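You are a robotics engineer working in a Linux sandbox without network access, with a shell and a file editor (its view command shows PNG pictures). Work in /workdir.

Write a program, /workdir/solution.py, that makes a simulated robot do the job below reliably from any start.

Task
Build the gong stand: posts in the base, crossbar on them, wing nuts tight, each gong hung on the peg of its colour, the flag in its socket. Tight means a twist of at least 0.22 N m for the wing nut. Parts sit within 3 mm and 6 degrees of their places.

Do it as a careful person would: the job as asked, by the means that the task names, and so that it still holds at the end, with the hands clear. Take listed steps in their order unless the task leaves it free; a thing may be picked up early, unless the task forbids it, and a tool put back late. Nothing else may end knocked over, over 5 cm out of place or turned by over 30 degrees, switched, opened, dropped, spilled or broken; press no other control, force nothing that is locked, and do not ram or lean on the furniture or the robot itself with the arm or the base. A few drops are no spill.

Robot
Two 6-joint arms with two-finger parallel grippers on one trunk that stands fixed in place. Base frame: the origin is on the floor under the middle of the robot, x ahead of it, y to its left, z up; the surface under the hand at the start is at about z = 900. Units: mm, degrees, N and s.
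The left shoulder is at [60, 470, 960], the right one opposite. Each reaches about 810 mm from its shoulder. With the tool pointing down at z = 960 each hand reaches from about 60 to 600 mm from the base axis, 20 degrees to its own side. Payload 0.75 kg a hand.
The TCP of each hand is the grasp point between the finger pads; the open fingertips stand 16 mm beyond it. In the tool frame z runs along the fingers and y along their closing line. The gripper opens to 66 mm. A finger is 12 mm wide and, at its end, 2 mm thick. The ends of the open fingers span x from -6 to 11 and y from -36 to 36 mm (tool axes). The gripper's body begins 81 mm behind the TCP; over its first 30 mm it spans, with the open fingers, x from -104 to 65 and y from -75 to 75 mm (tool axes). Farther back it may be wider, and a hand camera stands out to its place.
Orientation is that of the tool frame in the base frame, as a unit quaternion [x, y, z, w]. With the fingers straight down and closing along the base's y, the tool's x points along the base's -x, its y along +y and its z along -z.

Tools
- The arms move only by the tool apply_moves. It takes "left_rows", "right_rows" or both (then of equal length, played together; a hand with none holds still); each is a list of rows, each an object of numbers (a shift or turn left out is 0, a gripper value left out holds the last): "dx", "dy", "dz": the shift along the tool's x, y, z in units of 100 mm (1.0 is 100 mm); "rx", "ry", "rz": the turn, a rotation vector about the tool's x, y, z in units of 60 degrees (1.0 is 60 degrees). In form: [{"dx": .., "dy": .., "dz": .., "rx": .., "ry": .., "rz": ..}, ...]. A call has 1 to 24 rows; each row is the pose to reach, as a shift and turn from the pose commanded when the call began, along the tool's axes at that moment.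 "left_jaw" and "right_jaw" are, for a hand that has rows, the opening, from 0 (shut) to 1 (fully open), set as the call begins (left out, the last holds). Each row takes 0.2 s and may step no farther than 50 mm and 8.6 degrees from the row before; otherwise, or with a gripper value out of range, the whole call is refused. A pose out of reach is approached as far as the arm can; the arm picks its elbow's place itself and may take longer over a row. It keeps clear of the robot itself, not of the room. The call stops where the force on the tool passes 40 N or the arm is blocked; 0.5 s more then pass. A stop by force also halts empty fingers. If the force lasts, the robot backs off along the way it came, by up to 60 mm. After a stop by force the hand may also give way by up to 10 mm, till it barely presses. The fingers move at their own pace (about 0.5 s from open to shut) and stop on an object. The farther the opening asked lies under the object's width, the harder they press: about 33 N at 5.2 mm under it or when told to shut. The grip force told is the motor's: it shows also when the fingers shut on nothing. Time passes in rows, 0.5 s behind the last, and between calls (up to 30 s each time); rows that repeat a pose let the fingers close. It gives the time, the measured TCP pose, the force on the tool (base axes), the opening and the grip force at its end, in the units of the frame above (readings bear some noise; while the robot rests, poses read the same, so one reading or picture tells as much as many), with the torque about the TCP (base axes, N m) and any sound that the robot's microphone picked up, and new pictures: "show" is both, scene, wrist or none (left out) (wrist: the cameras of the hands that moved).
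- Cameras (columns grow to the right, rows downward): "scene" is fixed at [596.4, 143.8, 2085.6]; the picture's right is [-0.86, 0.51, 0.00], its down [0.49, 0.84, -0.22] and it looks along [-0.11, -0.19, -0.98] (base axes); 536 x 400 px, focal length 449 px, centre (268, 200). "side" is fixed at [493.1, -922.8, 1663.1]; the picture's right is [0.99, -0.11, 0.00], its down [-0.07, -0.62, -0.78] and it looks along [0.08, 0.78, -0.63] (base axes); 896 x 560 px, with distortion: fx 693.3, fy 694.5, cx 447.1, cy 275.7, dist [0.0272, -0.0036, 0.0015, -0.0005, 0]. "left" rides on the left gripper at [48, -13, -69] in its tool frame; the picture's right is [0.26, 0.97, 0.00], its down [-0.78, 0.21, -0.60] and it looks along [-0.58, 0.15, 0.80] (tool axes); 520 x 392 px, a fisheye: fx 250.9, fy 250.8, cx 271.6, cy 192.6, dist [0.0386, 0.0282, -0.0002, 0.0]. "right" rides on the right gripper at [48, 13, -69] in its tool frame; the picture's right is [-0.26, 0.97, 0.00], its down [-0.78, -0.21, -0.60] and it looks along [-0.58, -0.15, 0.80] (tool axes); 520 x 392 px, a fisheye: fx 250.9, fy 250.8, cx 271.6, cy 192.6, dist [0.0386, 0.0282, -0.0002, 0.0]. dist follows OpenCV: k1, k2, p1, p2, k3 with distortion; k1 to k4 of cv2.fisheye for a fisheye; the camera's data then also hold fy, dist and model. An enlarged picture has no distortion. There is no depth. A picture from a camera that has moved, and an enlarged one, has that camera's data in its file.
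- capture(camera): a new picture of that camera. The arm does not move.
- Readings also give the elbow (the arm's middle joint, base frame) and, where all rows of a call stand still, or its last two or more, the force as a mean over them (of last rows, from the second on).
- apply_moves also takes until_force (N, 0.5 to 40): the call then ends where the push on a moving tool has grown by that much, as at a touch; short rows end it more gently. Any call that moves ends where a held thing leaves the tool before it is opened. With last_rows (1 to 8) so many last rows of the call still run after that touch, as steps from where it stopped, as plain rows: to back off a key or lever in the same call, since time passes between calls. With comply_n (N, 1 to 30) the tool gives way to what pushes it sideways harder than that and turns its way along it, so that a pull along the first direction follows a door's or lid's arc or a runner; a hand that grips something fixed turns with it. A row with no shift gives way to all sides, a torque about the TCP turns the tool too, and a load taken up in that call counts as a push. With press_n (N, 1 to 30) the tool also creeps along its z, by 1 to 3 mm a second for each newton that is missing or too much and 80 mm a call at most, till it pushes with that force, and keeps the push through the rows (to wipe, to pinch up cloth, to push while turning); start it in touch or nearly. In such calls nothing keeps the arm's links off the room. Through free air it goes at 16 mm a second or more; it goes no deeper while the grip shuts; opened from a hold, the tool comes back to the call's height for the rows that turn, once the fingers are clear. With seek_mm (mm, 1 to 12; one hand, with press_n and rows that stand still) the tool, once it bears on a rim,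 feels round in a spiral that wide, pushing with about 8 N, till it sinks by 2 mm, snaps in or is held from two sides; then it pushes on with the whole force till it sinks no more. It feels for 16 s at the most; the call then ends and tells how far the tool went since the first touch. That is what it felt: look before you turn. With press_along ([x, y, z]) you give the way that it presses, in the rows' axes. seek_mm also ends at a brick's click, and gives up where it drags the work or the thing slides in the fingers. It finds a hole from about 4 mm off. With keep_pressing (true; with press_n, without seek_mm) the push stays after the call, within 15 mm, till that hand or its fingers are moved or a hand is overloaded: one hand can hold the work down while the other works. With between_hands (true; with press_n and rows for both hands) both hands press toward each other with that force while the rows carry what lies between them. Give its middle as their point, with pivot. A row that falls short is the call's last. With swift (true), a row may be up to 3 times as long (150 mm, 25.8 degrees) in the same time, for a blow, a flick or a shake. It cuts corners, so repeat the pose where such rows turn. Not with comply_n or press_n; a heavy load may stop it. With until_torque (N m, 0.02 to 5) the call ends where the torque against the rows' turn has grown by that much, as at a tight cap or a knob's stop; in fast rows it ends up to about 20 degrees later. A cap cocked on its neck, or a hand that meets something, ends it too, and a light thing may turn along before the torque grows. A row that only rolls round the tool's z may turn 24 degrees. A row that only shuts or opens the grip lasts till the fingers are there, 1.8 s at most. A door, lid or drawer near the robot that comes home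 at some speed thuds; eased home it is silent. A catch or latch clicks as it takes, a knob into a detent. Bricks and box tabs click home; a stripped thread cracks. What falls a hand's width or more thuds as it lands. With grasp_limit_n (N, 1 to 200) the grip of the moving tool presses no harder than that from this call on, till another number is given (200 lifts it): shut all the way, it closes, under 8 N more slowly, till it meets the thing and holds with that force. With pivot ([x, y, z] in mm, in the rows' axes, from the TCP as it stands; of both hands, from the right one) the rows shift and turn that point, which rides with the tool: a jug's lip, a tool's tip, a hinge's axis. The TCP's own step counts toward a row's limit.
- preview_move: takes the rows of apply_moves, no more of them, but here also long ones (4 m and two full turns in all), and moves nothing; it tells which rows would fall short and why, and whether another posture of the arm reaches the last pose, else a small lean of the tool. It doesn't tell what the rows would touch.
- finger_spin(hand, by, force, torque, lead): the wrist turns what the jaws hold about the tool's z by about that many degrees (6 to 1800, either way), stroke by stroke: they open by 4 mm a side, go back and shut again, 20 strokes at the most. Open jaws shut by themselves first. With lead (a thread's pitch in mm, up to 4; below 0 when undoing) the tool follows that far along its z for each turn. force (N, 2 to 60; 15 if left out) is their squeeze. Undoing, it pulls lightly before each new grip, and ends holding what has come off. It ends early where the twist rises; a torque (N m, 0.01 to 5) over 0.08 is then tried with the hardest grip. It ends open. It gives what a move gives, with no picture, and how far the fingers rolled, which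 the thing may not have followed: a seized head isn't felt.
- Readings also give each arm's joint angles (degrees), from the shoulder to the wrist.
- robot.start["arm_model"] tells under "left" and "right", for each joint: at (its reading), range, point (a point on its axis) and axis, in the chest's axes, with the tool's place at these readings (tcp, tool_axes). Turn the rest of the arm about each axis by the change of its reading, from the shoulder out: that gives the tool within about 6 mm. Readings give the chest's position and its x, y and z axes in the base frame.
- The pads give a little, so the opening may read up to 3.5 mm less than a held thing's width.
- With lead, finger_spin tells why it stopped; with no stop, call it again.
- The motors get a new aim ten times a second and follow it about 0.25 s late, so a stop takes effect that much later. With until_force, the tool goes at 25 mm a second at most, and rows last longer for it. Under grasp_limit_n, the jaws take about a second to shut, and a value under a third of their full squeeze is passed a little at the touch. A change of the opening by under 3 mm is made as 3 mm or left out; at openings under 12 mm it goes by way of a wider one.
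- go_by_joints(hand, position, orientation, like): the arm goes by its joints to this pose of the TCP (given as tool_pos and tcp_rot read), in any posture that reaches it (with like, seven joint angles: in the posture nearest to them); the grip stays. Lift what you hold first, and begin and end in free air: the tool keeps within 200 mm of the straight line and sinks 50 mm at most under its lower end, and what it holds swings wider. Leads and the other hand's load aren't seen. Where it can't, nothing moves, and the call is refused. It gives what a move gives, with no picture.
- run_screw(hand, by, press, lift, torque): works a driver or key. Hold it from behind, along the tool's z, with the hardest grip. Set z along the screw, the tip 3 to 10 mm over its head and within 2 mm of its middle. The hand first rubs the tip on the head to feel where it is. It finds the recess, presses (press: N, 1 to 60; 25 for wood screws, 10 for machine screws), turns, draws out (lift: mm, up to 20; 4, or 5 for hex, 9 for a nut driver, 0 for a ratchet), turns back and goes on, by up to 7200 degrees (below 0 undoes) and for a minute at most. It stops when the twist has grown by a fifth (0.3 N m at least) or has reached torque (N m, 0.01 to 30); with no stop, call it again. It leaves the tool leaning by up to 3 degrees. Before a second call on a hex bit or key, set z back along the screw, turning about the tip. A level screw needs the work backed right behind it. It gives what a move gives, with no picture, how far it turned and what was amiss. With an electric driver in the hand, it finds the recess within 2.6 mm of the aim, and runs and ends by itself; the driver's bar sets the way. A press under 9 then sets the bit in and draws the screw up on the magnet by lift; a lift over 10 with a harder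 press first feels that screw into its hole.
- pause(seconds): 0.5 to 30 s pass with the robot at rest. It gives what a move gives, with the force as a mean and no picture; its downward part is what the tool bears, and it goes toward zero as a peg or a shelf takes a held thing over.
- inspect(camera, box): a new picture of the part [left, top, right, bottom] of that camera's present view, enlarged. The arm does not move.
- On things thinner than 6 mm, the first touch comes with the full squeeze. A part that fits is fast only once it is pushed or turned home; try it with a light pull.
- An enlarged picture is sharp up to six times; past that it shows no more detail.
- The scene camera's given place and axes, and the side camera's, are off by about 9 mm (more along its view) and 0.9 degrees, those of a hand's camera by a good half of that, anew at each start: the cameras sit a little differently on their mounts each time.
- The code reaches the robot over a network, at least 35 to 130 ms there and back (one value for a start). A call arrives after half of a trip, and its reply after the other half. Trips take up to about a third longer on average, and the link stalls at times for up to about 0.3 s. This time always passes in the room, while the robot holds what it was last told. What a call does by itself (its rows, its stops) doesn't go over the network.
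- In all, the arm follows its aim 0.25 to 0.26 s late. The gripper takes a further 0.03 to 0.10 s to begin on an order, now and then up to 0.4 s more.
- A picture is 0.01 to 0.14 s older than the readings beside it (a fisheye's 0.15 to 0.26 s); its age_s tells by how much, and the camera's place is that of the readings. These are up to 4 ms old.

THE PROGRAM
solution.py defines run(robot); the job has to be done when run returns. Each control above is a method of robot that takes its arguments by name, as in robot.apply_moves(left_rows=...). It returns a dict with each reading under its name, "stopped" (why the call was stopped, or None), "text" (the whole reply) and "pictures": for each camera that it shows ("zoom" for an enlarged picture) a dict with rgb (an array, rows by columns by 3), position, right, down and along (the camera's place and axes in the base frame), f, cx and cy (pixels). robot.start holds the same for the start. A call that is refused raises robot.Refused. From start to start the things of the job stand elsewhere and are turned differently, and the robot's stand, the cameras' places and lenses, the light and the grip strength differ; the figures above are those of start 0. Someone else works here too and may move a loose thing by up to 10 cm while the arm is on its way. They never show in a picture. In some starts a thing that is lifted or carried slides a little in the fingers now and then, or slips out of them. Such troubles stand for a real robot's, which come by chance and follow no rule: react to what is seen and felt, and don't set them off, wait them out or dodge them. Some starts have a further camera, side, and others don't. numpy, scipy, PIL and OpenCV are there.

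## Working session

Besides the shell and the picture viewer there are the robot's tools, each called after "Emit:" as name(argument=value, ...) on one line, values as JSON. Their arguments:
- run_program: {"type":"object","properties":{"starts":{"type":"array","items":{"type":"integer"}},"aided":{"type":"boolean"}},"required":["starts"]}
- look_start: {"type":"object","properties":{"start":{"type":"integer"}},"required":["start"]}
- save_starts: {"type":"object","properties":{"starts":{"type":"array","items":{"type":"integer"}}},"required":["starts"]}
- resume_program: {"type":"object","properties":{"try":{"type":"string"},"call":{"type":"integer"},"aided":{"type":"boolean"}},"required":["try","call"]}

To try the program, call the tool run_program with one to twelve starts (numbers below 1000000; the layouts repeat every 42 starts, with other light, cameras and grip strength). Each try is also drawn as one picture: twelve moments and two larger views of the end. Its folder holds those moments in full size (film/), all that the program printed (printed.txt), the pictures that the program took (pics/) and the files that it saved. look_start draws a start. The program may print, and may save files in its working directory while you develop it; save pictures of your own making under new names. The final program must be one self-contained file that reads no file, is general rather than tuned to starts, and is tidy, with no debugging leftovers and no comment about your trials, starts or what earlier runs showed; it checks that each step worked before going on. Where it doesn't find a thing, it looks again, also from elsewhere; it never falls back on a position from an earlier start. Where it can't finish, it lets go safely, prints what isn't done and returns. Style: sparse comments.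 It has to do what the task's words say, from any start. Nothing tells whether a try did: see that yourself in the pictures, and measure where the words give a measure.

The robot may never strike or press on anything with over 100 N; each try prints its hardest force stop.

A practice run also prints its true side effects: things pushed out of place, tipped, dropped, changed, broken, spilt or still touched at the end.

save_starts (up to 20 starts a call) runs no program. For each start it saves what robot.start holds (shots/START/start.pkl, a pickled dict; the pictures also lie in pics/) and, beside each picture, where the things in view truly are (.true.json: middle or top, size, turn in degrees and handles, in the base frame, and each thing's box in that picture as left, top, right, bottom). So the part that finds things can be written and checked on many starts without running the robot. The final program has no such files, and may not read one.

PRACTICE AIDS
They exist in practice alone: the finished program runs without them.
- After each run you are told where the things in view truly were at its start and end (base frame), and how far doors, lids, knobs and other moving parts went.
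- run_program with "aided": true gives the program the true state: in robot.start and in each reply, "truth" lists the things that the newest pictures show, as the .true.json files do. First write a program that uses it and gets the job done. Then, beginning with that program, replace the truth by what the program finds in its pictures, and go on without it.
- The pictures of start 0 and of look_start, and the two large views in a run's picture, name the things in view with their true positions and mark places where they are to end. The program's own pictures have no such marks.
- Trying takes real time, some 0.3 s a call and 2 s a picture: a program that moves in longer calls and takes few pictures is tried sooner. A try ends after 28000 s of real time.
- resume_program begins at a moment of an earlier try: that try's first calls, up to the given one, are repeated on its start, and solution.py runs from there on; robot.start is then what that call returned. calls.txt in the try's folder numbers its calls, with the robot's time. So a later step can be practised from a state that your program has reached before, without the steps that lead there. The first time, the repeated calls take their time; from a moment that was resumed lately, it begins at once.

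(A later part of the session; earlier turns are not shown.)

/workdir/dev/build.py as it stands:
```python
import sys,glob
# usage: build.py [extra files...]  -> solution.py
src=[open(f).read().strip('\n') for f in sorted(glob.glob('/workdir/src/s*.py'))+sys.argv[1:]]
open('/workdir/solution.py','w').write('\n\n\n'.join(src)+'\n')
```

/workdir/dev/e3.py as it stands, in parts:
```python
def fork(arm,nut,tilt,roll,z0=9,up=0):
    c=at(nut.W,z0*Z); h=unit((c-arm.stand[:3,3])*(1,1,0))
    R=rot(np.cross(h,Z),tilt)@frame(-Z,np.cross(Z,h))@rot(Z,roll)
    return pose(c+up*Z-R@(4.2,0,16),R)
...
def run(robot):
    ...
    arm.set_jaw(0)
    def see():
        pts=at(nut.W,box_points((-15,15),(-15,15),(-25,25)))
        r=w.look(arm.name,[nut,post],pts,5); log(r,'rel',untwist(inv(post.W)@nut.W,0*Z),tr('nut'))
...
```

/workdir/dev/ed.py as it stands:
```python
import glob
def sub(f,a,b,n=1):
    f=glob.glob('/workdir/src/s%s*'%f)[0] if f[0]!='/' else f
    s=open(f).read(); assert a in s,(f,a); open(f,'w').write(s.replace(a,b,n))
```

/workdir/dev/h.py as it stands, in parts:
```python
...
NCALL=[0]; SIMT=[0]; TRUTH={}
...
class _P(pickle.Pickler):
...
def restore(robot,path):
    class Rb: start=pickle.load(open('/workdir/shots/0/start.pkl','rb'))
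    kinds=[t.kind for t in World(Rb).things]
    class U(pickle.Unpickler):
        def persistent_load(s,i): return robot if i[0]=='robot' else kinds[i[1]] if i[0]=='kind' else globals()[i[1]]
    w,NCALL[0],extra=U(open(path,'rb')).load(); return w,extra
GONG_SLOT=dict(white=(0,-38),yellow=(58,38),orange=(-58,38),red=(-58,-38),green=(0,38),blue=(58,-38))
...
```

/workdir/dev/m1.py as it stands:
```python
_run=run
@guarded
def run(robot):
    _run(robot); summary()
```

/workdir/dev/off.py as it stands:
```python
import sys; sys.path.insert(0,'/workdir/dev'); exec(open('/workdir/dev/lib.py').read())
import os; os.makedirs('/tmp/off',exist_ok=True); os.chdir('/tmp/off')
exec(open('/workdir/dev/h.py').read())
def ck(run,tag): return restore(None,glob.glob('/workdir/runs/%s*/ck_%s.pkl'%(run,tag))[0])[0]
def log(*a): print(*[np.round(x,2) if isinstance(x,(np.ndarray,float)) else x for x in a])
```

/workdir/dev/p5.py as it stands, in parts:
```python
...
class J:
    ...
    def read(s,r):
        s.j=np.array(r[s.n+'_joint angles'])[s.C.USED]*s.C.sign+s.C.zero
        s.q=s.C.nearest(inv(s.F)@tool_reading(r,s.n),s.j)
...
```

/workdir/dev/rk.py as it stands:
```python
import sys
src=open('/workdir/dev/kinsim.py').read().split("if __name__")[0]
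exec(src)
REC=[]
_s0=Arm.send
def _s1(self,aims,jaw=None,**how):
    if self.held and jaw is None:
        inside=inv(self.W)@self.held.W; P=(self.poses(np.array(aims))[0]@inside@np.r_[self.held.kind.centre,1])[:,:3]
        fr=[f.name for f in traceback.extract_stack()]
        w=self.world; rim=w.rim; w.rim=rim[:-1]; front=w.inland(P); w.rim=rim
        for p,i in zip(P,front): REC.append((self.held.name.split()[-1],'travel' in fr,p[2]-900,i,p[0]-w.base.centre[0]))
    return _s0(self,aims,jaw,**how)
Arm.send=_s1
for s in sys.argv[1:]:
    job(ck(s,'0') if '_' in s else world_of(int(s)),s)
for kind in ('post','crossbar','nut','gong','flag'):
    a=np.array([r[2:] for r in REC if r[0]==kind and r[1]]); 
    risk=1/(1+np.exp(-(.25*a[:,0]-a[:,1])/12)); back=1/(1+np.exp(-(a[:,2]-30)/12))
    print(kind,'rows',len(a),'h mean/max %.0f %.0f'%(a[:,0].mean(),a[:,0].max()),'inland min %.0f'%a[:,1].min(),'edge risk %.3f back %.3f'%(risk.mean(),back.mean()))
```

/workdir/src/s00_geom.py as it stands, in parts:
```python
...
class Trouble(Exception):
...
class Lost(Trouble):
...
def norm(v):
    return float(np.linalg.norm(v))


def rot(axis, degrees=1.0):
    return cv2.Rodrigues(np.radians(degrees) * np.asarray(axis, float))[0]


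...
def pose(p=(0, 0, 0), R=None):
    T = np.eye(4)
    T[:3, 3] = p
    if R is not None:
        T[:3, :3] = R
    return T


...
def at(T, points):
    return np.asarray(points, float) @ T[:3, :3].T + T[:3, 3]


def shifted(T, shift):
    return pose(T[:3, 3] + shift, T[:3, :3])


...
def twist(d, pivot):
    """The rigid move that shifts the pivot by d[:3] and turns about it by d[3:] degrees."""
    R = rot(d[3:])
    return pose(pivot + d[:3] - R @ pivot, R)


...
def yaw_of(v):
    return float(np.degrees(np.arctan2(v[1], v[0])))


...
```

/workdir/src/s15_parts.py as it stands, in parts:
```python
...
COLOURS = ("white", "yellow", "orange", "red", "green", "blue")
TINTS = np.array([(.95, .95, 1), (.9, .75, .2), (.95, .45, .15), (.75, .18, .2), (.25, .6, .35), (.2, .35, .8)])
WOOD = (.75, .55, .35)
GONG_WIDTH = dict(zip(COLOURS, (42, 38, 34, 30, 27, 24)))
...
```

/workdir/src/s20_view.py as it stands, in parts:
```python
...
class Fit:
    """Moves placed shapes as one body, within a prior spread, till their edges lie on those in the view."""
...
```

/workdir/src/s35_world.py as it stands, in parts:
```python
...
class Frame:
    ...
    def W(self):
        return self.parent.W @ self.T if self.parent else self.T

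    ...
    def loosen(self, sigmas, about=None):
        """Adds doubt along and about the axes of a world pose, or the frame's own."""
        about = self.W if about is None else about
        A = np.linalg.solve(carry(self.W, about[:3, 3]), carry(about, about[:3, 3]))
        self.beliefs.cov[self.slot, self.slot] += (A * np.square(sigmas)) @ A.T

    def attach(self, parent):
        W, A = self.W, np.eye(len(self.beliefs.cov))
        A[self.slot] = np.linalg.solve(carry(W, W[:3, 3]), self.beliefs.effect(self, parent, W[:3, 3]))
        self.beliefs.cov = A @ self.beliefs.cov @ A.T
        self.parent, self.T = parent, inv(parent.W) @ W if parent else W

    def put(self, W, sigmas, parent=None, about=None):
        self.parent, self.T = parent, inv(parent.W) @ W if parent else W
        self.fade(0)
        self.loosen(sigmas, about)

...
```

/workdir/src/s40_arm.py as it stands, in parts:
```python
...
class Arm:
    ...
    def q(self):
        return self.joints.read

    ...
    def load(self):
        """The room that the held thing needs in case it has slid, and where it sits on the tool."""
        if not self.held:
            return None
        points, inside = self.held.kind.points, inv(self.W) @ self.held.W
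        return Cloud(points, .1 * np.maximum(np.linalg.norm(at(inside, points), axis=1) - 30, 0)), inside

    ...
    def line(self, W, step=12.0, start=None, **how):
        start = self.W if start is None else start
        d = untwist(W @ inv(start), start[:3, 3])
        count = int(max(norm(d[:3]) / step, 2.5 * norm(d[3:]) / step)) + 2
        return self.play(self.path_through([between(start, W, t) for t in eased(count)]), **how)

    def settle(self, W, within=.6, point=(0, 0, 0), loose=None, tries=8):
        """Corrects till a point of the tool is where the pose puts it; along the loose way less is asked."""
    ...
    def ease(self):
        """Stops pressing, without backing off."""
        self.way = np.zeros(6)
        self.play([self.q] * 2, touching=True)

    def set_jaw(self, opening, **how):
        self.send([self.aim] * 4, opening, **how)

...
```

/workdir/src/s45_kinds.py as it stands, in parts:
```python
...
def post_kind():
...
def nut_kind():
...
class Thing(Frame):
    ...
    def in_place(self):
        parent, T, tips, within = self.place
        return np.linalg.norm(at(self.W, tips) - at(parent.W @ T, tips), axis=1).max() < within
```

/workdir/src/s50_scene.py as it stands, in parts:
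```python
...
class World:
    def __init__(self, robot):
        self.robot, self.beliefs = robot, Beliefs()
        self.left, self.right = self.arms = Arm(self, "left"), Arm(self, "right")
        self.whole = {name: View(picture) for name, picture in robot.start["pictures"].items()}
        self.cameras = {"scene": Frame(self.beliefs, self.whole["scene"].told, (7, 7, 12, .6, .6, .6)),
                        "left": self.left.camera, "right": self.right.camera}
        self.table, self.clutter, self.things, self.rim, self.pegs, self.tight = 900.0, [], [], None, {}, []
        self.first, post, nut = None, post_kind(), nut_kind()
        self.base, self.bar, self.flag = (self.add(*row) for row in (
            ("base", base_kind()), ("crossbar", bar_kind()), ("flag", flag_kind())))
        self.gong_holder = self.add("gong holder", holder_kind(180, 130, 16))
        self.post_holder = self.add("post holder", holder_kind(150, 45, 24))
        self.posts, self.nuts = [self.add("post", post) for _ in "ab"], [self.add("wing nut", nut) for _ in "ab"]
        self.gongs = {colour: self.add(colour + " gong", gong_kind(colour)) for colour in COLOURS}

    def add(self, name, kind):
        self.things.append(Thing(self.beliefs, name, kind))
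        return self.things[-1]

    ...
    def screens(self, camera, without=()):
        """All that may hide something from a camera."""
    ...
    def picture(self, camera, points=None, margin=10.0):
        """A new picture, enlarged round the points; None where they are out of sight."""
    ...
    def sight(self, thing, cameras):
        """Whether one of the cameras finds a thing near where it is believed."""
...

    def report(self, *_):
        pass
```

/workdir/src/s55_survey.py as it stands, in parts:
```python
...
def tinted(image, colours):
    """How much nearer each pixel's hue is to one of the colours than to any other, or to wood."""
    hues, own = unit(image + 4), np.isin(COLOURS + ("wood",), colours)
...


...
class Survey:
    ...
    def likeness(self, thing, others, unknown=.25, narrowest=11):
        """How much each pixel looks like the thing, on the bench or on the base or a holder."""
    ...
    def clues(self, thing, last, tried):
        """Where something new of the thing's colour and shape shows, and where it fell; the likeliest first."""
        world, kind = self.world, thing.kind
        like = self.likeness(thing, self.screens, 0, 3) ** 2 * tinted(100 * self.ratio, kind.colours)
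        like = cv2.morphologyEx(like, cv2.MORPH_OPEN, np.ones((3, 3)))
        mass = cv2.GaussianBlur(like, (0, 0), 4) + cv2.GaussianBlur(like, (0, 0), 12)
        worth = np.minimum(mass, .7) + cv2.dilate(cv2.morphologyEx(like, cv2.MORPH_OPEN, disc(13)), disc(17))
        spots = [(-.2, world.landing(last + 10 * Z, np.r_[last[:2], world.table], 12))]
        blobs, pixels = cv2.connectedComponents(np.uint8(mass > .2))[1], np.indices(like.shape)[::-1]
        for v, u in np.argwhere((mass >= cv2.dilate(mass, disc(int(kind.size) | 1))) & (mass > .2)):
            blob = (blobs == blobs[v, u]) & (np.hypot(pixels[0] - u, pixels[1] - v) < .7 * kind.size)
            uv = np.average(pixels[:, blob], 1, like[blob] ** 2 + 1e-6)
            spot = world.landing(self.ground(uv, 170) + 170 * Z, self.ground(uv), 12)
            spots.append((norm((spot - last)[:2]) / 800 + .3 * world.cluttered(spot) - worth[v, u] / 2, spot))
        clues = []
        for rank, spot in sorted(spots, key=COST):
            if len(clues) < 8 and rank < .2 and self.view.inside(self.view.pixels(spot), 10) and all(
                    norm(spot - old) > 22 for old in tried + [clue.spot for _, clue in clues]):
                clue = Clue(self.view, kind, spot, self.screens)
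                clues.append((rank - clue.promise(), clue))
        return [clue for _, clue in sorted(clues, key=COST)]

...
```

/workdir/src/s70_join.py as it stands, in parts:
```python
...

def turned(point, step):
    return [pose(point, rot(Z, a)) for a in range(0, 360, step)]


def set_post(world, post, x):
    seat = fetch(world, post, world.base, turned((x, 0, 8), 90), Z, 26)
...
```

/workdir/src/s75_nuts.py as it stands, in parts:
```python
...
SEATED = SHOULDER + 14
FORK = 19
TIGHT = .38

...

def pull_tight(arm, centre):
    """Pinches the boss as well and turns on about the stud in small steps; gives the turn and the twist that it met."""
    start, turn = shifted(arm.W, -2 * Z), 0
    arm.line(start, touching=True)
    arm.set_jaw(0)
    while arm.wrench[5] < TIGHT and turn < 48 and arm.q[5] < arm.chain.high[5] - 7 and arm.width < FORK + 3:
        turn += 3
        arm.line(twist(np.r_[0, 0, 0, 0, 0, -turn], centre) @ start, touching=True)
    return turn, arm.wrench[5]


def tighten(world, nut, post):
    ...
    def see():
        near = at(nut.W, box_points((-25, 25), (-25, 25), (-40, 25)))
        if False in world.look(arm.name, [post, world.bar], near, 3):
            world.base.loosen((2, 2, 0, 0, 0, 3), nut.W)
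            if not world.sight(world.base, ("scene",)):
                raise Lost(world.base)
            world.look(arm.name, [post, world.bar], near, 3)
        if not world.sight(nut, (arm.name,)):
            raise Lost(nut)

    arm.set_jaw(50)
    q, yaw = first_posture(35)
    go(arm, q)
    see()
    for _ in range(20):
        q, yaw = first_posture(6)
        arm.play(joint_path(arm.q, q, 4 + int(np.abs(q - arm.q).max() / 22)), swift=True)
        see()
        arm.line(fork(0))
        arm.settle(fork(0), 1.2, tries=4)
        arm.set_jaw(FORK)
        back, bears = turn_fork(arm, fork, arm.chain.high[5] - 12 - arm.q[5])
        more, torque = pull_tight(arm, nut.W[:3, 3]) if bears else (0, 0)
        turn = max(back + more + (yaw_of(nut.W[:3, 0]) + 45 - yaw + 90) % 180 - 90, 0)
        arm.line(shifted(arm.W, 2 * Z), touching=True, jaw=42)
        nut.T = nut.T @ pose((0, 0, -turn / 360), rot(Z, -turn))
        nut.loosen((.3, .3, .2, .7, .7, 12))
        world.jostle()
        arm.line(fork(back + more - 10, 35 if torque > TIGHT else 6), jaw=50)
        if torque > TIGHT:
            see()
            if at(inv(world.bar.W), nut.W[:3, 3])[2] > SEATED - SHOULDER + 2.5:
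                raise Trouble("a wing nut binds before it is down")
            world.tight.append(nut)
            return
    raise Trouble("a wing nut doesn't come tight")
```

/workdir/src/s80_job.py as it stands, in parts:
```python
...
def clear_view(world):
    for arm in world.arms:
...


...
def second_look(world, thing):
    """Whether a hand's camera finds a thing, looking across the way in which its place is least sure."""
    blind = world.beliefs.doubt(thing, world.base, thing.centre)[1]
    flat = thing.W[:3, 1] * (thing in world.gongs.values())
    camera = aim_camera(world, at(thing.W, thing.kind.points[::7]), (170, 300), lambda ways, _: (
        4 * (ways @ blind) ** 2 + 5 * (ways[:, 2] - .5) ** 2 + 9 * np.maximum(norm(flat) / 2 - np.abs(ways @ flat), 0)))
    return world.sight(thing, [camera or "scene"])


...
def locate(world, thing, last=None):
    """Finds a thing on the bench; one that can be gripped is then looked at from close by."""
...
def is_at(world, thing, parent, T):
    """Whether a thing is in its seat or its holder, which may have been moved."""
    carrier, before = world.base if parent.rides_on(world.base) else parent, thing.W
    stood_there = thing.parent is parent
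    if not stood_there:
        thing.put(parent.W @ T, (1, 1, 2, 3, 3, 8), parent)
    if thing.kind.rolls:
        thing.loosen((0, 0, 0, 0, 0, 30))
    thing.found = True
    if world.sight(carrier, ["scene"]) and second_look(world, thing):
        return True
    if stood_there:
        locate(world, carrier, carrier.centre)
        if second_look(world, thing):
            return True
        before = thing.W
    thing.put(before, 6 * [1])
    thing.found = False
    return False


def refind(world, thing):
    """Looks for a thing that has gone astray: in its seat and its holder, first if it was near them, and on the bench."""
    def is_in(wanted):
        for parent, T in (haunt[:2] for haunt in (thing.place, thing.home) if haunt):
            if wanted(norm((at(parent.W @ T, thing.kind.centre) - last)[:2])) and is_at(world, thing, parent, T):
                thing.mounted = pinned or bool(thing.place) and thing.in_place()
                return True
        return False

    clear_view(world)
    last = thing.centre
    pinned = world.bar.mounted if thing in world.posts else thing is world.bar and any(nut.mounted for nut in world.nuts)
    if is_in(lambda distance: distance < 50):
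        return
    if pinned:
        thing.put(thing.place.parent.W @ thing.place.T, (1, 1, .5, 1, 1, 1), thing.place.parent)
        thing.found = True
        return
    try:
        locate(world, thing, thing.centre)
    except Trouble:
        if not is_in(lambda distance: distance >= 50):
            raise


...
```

```bash
cd /workdir/dev; cat > /tmp/e2.py <<'EOF'
from ed import sub
sub('15','''np.array([(.95, .95, 1), (.9, .75, .2), (.95, .45, .15), (.75, .18, .2), (.25, .6, .35), (.2, .35, .8)])
WOOD = (.75, .55, .35)''','''np.array([(.56, .57, .6), (.72, .66, .21), (.83, .49, .25), (.88, .32, .35), (.38, .79, .49), (.27, .45, .85)])
WOOD = (.72, .56, .41)''')
sub('55','''        like = self.likeness(thing, self.screens, 0, 3) ** 2 * tinted(100 * self.ratio, kind.colours)
        like = cv2.morphologyEx(like, cv2.MORPH_OPEN, np.ones((3, 3)))
''','''        hue = np.maximum(tinted(100 * self.ratio, kind.colours), .4 * (self.camera == "scene"))
        like = cv2.morphologyEx(self.likeness(thing, self.screens, 0, 3) ** 2 * hue, cv2.MORPH_OPEN, np.ones((3, 3)))
''')
sub('50','''self.pegs, self.tight = 900.0, [], [], None, {}, []
        self.first, post, nut = None, post_kind(), nut_kind()
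''','''self.pegs = 900.0, [], [], None, {}
        self.first, self.threaded, self.tight = None, set(), set()
        post, nut = post_kind(), nut_kind()
''')
sub('50','''    def report(self, *_):''','''    def spin(self, thing, camera):
        """Believes a thing that is free to turn in its seat at the angle that fits a picture best."""
        view, others = self.picture(camera, at(thing.W, thing.kind.points)), self.screens(camera, [thing])
        spread = self.beliefs.spread(thing, self.cameras[camera], thing.centre) + np.diag([2, 2, 2, 2, 2, 100])
        if view:
            thing.T = thing.T @ max(turned(0 * Z, 30), key=lambda T: Fit(
                view, [(thing.kind.shape, thing.W @ T)], spread, thing.centre, others).quality)
            thing.loosen((0, 0, 0, 0, 0, 15))

    def report(self, *_):''')
sub('70','''def turned(point, step):
    return [pose(point, rot(Z, a)) for a in range(0, 360, step)]


''','')
sub('75','''def pull_tight(arm, centre):
    """Pinches the boss as well and turns on about the stud in small steps; gives the turn and the twist that it met."""
    start, turn = shifted(arm.W, -2 * Z), 0
    arm.line(start, touching=True)
    arm.set_jaw(0)
    while arm.wrench[5] < TIGHT and turn < 48 and arm.q[5] < arm.chain.high[5] - 7 and arm.width < FORK + 3:
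        turn += 3
        arm.line(twist(np.r_[0, 0, 0, 0, 0, -turn], centre) @ start, touching=True)
    return turn, arm.wrench[5]
''','''def pull_tight(arm, start, centre):
    """Pinches the boss as well and turns on about the stud in small steps; gives the turn and the twist that it met."""
    arm.settle(start, 1.5, tries=4)
    arm.ease()
    arm.set_jaw(0)
    turn = 0
    with contextlib.suppress(NoWay):
        while arm.wrench[5] < TIGHT and turn < 54 and arm.q[5] < arm.chain.high[5] - 7 and abs(arm.width - BOSS) < 5:
            arm.line(twist(np.r_[0, 0, 0, 0, 0, -turn - 3], centre) @ start, touching=True)
            turn += 3
    return turn, arm.wrench[5]
''')
sub('75','''FORK = 19
''','''BOSS = 17
FORK = BOSS + 2
''')
sub('75','''    def see():
''','''    def see(anew=False):
''')
sub('75','''        if not world.sight(nut, (arm.name,)):
''','''        if anew:
            world.spin(nut, arm.name)
        if not world.sight(nut, (arm.name,)):
''')
sub('75','''    see()
    for _ in range(20):
''','''    see(anew=True)
    for stroke in range(20):
''')
sub('75','''        see()
        arm.line(fork(0))
''','''        see()
        if stroke == 2:
            world.threaded.add(nut)
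        arm.line(fork(0))
''')
sub('75','''        more, torque = pull_tight(arm, nut.W[:3, 3]) if bears else (0, 0)
        turn = max(back + more + (yaw_of(nut.W[:3, 0]) + 45 - yaw + 90) % 180 - 90, 0)
''','''        more, torque = pull_tight(arm, fork(back - 6, -2), nut.W[:3, 3]) if bears else (0, 0)
        back += max(more - 6, 0)
        turn = max(back + (yaw_of(nut.W[:3, 0]) + 45 - yaw + 90) % 180 - 90, 0)
''')
sub('75','''fork(back + more - 10, 35''','''fork(back - 10, 35''')
sub('75','''                raise Trouble("a wing nut binds before it is down")
            world.tight.append(nut)
''','''                nut.loosen((0, 0, 2, 0, 0, 0))
                raise Lost(nut)
            world.tight.add(nut)
''')
sub('80','''    return world.sight(thing, [camera or "scene"])
''','''    if thing.kind.rolls and thing.parent:
        world.spin(thing, camera or "scene")
    return world.sight(thing, [camera or "scene"])
''')
sub('80','''    if thing.kind.rolls:
        thing.loosen((0, 0, 0, 0, 0, 30))
''','')
sub('80','''def refind(world, thing):''','''def is_pinned(world, thing):
    """Whether what has been built since keeps a thing from leaving its seat."""
    if thing in world.posts:
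        return world.bar.mounted
    return any(nut.mounted for nut in world.nuts) if thing is world.bar else thing in world.threaded


def refind(world, thing):''')
sub('80','''    def is_in(wanted):
        for parent, T in (haunt[:2] for haunt in (thing.place, thing.home) if haunt):
            if wanted(norm((at(parent.W @ T, thing.kind.centre) - last)[:2])) and is_at(world, thing, parent, T):
                thing.mounted = pinned or bool(thing.place) and thing.in_place()
                return True
        return False

    clear_view(world)
    last = thing.centre
    pinned = world.bar.mounted if thing in world.posts else thing is world.bar and any(nut.mounted for nut in world.nuts)
    if is_in(lambda distance: distance < 50):
        return
    if pinned:
        thing.put(thing.place.parent.W @ thing.place.T, (1, 1, .5, 1, 1, 1), thing.place.parent)
        thing.found = True
        return
    try:
        locate(world, thing, thing.centre)
    except Trouble:
        if not is_in(lambda distance: distance >= 50):
            raise
''','''    haunts, pinned = {False: [], True: []}, is_pinned(world, thing)
    for parent, T in (haunt[:2] for haunt in (thing.place, thing.home) if haunt):
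        haunts[norm((at(parent.W @ T, thing.kind.centre) - thing.centre)[:2]) < 50].append((parent, T))
    clear_view(world)
    if any(is_at(world, thing, *haunt) for haunt in haunts[True]):
        pass
    elif pinned:
        thing.put(thing.place.parent.W @ thing.place.T, (1, 1, .5, 1, 1, 1), thing.place.parent)
        thing.found = True
    elif not locate(world, thing, thing.centre) and not any(is_at(world, thing, *haunt) for haunt in haunts[False]):
        raise Unseen(thing)
    thing.mounted = pinned or bool(thing.place) and thing.in_place()
    if thing.mounted:
        thing.attach(thing.place.parent)
''')
EOF
grep -n "^def " ../src/s00_geom.py | tr '\n' ' '; sed -n '/^def turns/,/^def frame/p' ../src/s00_geom.py
```

```text
43:def unit(v): 48:def norm(v): 52:def rot(axis, degrees=1.0): 56:def rotvec(R): 60:def pose(p=(0, 0, 0), R=None): 68:def flat_pose(x, y, z, yaw): 72:def inv(T): 76:def at(T, points): 80:def shifted(T, shift): 84:def backed(W, distance): 88:def twist(d, pivot): 94:def untwist(T, pivot): 98:def between(A, B, share): 102:def yaw_of(v): 106:def angle(a, b): 110:def frame(z, y): 116:def skew(v): 120:def box_points(*sides): 124:def half_spaces(points): 
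```

```bash
cd /workdir/dev; python3 - <<'EOF'
s=open('/tmp/e2.py').read()
i=s.index("''','''    haunts, pinned = {False")
s=s[:i]+"""''','''    pinned = is_pinned(world, thing)
    haunts = [haunt[:2] for haunt in (thing.place, not pinned and thing.home) if haunt]
    haunts.sort(key=lambda haunt: norm(at(haunt[0].W @ haunt[1], thing.kind.centre) - thing.centre))
    clear_view(world)
    if not any(is_at(world, thing, *haunt) for haunt in haunts):
        if pinned:
            thing.put(thing.place.parent.W @ thing.place.T, (1, 1, 1, 1, 1, 1), thing.place.parent)
            thing.found = True
        else:
            locate(world, thing, thing.centre)
    thing.mounted = pinned or bool(thing.place) and thing.in_place()
    if thing.mounted:
        thing.attach(thing.place.parent)
''')
sub('80','in its seat and its holder, first if it was near them, and on the bench.','in its seat and its holder, then on the bench.')
sub('80','(1, 1, 1, 1, 1, 1), thing.place.parent','6 * [1], thing.place.parent')
sub('00','''def inv(T):''','''def turned(point, step):
    return [pose(point, rot(Z, a)) for a in range(0, 360, step)]


def inv(T):''')
"""
open('/tmp/e2.py','w').write(s)
EOF
PYTHONPATH=.:$PYTHONPATH python3 /tmp/e2.py && python3 build.py h.py m1.py && cd .. && python3 -c "import solution" && echo ok; sed -n '/^def is_at/,/^# ----/p' src/s80_job.py; grep -n "tight" dev/kinsim.py dev/rk.py | head; grep CHECKPOINT runs/038_start51/log.txt | head -8
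```

```text
ok
def is_at(world, thing, parent, T):
    """Whether a thing is in its seat or its holder, which may have been moved."""
    carrier, before = world.base if parent.rides_on(world.base) else parent, thing.W
    stood_there = thing.parent is parent
    if not stood_there:
        thing.put(parent.W @ T, (1, 1, 2, 3, 3, 8), parent)
    thing.found = True
    if world.sight(carrier, ["scene"]) and second_look(world, thing):
        return True
    if stood_there:
        locate(world, carrier, carrier.centre)
        if second_look(world, thing):
            return True
        before = thing.W
    thing.put(before, 6 * [1])
    thing.found = False
    return False


def is_pinned(world, thing):
    """Whether what has been built since keeps a thing from leaving its seat."""
    if thing in world.posts:
        return world.bar.mounted
    return any(nut.mounted for nut in world.nuts) if thing is world.bar else thing in world.threaded


def refind(world, thing):
    """Looks for a thing that has gone astray: in its seat and its holder, then on the bench."""
    pinned = is_pinned(world, thing)
    haunts = [haunt[:2] for haunt in (thing.place, not pinned and thing.home) if haunt]
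    haunts.sort(key=lambda haunt: norm(at(haunt[0].W @ haunt[1], thing.kind.centre) - thing.centre))
    clear_view(world)
    if not any(is_at(world, thing, *haunt) for haunt in haunts):
        if pinned:
            thing.put(thing.place.parent.W @ thing.place.T, 6 * [1], thing.place.parent)
            thing.found = True
        else:
            locate(world, thing, thing.centre)
    thing.mounted = pinned or bool(thing.place) and thing.in_place()
    if thing.mounted:
        thing.attach(thing.place.parent)


# ---------------------------------------------------------------- the job
dev/kinsim.py:28:pull_tight=lambda arm,c:(10,.5)
[74 179/182] CHECKPOINT 0 call 74 rss 397
[118 249/259] CHECKPOINT 1 call 118 rss 397
[170 325/344] CHECKPOINT 2 call 170 rss 397
[246 426/473] CHECKPOINT 3 call 246 rss 397
[291 508/573] CHECKPOINT 4 call 291 rss 629
[322 565/651] CHECKPOINT 5 call 322 rss 629
[530 915/1059] CHECKPOINT 3 call 530 rss 629
```

```bash
cd /workdir/dev; sed -i 's/^pull_tight=lambda arm,c:/pull_tight=lambda arm,s,c:/' kinsim.py; export OMP_NUM_THREADS=1 OPENBLAS_NUM_THREADS=1; timeout 500 python3 rk.py 038_start51 2>&1 | tail -8 | cut -c1-220; df -h /workdir | tail -1
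```

```text
post rows 119 h mean/max 211 304 inland min 17 edge risk 0.140 back 0.013
crossbar rows 133 h mean/max 269 441 inland min 48 edge risk 0.217 back 0.003
nut rows 100 h mean/max 164 227 inland min 92 edge risk 0.002 back 0.076
Traceback (most recent call last):
  File "/workdir/dev/rk.py", line 18, in <module>
    risk=1/(1+np.exp(-(.25*a[:,0]-a[:,1])/12)); back=1/(1+np.exp(-(a[:,2]-30)/12))
                           ~^^^^^
IndexError: too many indices for array: array is 1-dimensional, but 2 were indexed
/dev/vda        252G   23G   59G  28% /
```

```bash
cd /workdir/dev; cat kinsim.py | cut -c1-220; cat rk.py | cut -c1-200 | head -16
```

```text
# kinematic stand-in for the robot: tests planning and routing only
exec(open('/workdir/dev/off.py').read())
import numpy as np
EXPECT={}; STROKES=collections.Counter(); ROWS=[0]; NR=np.random.default_rng(1)
def _send(self,aims,jaw=None,**how):
    ROWS[0]+=len(aims)+2.5
    if jaw is not None: self.width=max(jaw,EXPECT.pop('w',0)) if jaw==0 else jaw
    self.aim=aims[-1]; self.joints.read=self.aim+(NR.normal(size=6)*.05 if jaw is None else 0); self.joints.nudge(0); self.wrench=np.zeros(6)
Arm.send=_send
Arm.lag=lambda s,q,w:np.zeros(6)
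Arm.go_by_joints=lambda s,q:s.send([q])
_obs=World.observe; World.note=lambda *a:None
World.look=lambda s,c,things,*a,**k:[True]*len(things)
World.picture=lambda *a,**k:None
World.observe=lambda *a,**k:True
_co=close_on
def close_on(arm,thing,grip): EXPECT['w']=grip.width-.7; _co(arm,thing,grip)
_to=take_over
def take_over(arm,thing):
    _to(arm,thing); P=arm.W@pose((4.5,0,10)); d=NR.normal(size=6)*(.6,0,.6,.5,1.2,.5)
    thing.T=inv(arm.W)@P@twist(d,0*Z)@inv(P)@thing.W
def turn_fork(arm,fork,span):
    arm.play(arm.path_through([fork(a) for a in np.linspace(0,span,30)[1:]]),touching=True)
    STROKES[arm.name]+=1
    if STROKES[arm.name]%3==0:
        n=min(arm.world.nuts,key=lambda n:norm(n.centre-arm.W[:3,3])); n.T[2,3]=126.5; return span-40,True
    return span,False
pull_tight=lambda arm,s,c:(10,.5)
_rel=Seat.release
def release(s,*a):
    s.thing.T=inv(s.arm.W)@shifted(s.goal(),-Z*3.2*('gong' in s.thing.name)); _rel(s,*a)
Seat.probe=lambda s:None
Seat.doubts=lambda s:[(0,X)]
Seat.release=release
def world_of(s):
    class Rb: start=start(s)
    w=World(Rb); T=truth(s); w.robot=None
    from_truth(w,T); w.pegs=dict(zip(COLOURS,PEGS))
    for t in w.things: t.fade(0); t.loosen(6*[.01])
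    v=w.whole['scene']
    for t in 2*[w.base,w.bar,w.gong_holder,w.post_holder]:
        t.loosen((.5,.5,.1,.1,.1,.5)); _obs(w,v,'scene',t,least=.35)
    v.T=w.cameras['scene'].W
    World.picture=lambda *a,**k:v
    global top_view
    def tv(world,camera):
        (x0,x1),(y0,y1)=AREA; x,y=np.meshgrid(np.arange(x0,x1),np.arange(y1,y0,-1)); uv=v.pixels(np.dstack([x,y,np.full(x.shape,900.)])); eye=v.T[:3,3]
        return View(dict(rgb=np.clip(v.sample(uv),1,255)*v.inside(uv,0)[...,None],f=eye[2]-900,position=eye,cx=eye[0]-x0+.5,cy=y1-eye[1]+.5,right=X,down=-Y,along=-Z))
    top_view=tv; sv=Survey(w); w.rim=sv.outline()
    own=[t for t in w.things]
    w.clutter=[b for b in sv.clutter() if b[0][0,3]>w.base.centre[0]+30 and min(t.kind.cloud.gaps(t.W,[b])[0] for t in own)>8]
    World.picture=lambda *a,**k:None
    clear_view(w)
    return w
LINES=[]
def log(*a): LINES.append(' '.join(str(np.round(x,2)) if isinstance(x,(np.ndarray,float)) else str(x) for x in a))
def job(w,tag,k0=0):
    if not hasattr(w,'first') or w.first is None: w.first=None; w.rim=np.r_[w.rim,[(1,0,-w.base.centre[0]-35)]]
    b0=w.base.W.copy(); out=[]; t0=time.time(); ROWS[0]=0; STROKES.clear()
    global TRIES; TRIES=3; ORDER.clear(); LINES.clear(); failed=False
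    try: build(w,stages_of(w))
    except Exception as e: failed=True; checkpoint(w,'%s_fail'%tag); LINES.append('TROUBLE '+repr(e))
    for l in LINES:
        if l.startswith('STEP'): out.append(l.split()[1])
        for key,c in (('pass_to','h'),('put_down','r'),('draw_near','d'),('RAKE','k')):
            if l.startswith(key): out[-1]+=c
        if l.startswith('TROUBLE'): out[-1]+='['+l[16:230 if 'BUG' in l else 70]+']'
    if failed: out.append('FAIL')
    print(tag,' '.join(o for o in out if not o.isdigit()),'| cpu %.0f move %.0f base %.0f %.0f'%(time.time()-t0,ROWS[0]*.2,norm((w.base.W-b0)[:3,3]),angle(w.base.W[:3,0],b0[:3,0])),flush=True)
if __name__=='__main__':
    for s in sys.argv[1:]:
        job(ck(s,'0') if '_' in s else world_of(int(s)),s)
import sys
src=open('/workdir/dev/kinsim.py').read().split("if __name__")[0]
exec(src)
REC=[]
_s0=Arm.send
def _s1(self,aims,jaw=None,**how):
    if self.held and jaw is None:
        inside=inv(self.W)@self.held.W; P=(self.poses(np.array(aims))[0]@inside@np.r_[self.held.kind.centre,1])[:,:3]
        fr=[f.name for f in traceback.extract_stack()]
        w=self.world; rim=w.rim; w.rim=rim[:-1]; front=w.inland(P); w.rim=rim
        for p,i in zip(P,front): REC.append((self.held.name.split()[-1],'travel' in fr,p[2]-900,i,p[0]-w.base.centre[0]))
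    return _s0(self,aims,jaw,**how)
Arm.send=_s1
for s in sys.argv[1:]:
    job(ck(s,'0') if '_' in s else world_of(int(s)),s)
for kind in ('post','crossbar','nut','gong','flag'):
```

```bash
cd /workdir/dev; python3 - <<'EOF'
from ed import sub
sub('/workdir/dev/h.py',"""    w,NCALL[0],extra=U(open(path,'rb')).load(); return w,extra""","""    w,NCALL[0],extra=U(open(path,'rb')).load(); w.threaded=getattr(w,'threaded',set()); w.tight=set(w.tight)
    for t in w.things: t.fumbled=getattr(t,'fumbled',0)
    return w,extra""")
EOF
export OMP_NUM_THREADS=1 OPENBLAS_NUM_THREADS=1; timeout 500 python3 kinsim.py 038_start51 2>&1 | tail -4 | cut -c1-320; python3 build.py h.py m1.py
```

```text
038_start51 2h 5d 7h 9h 11h | cpu 58 move 802 base 9 4
```

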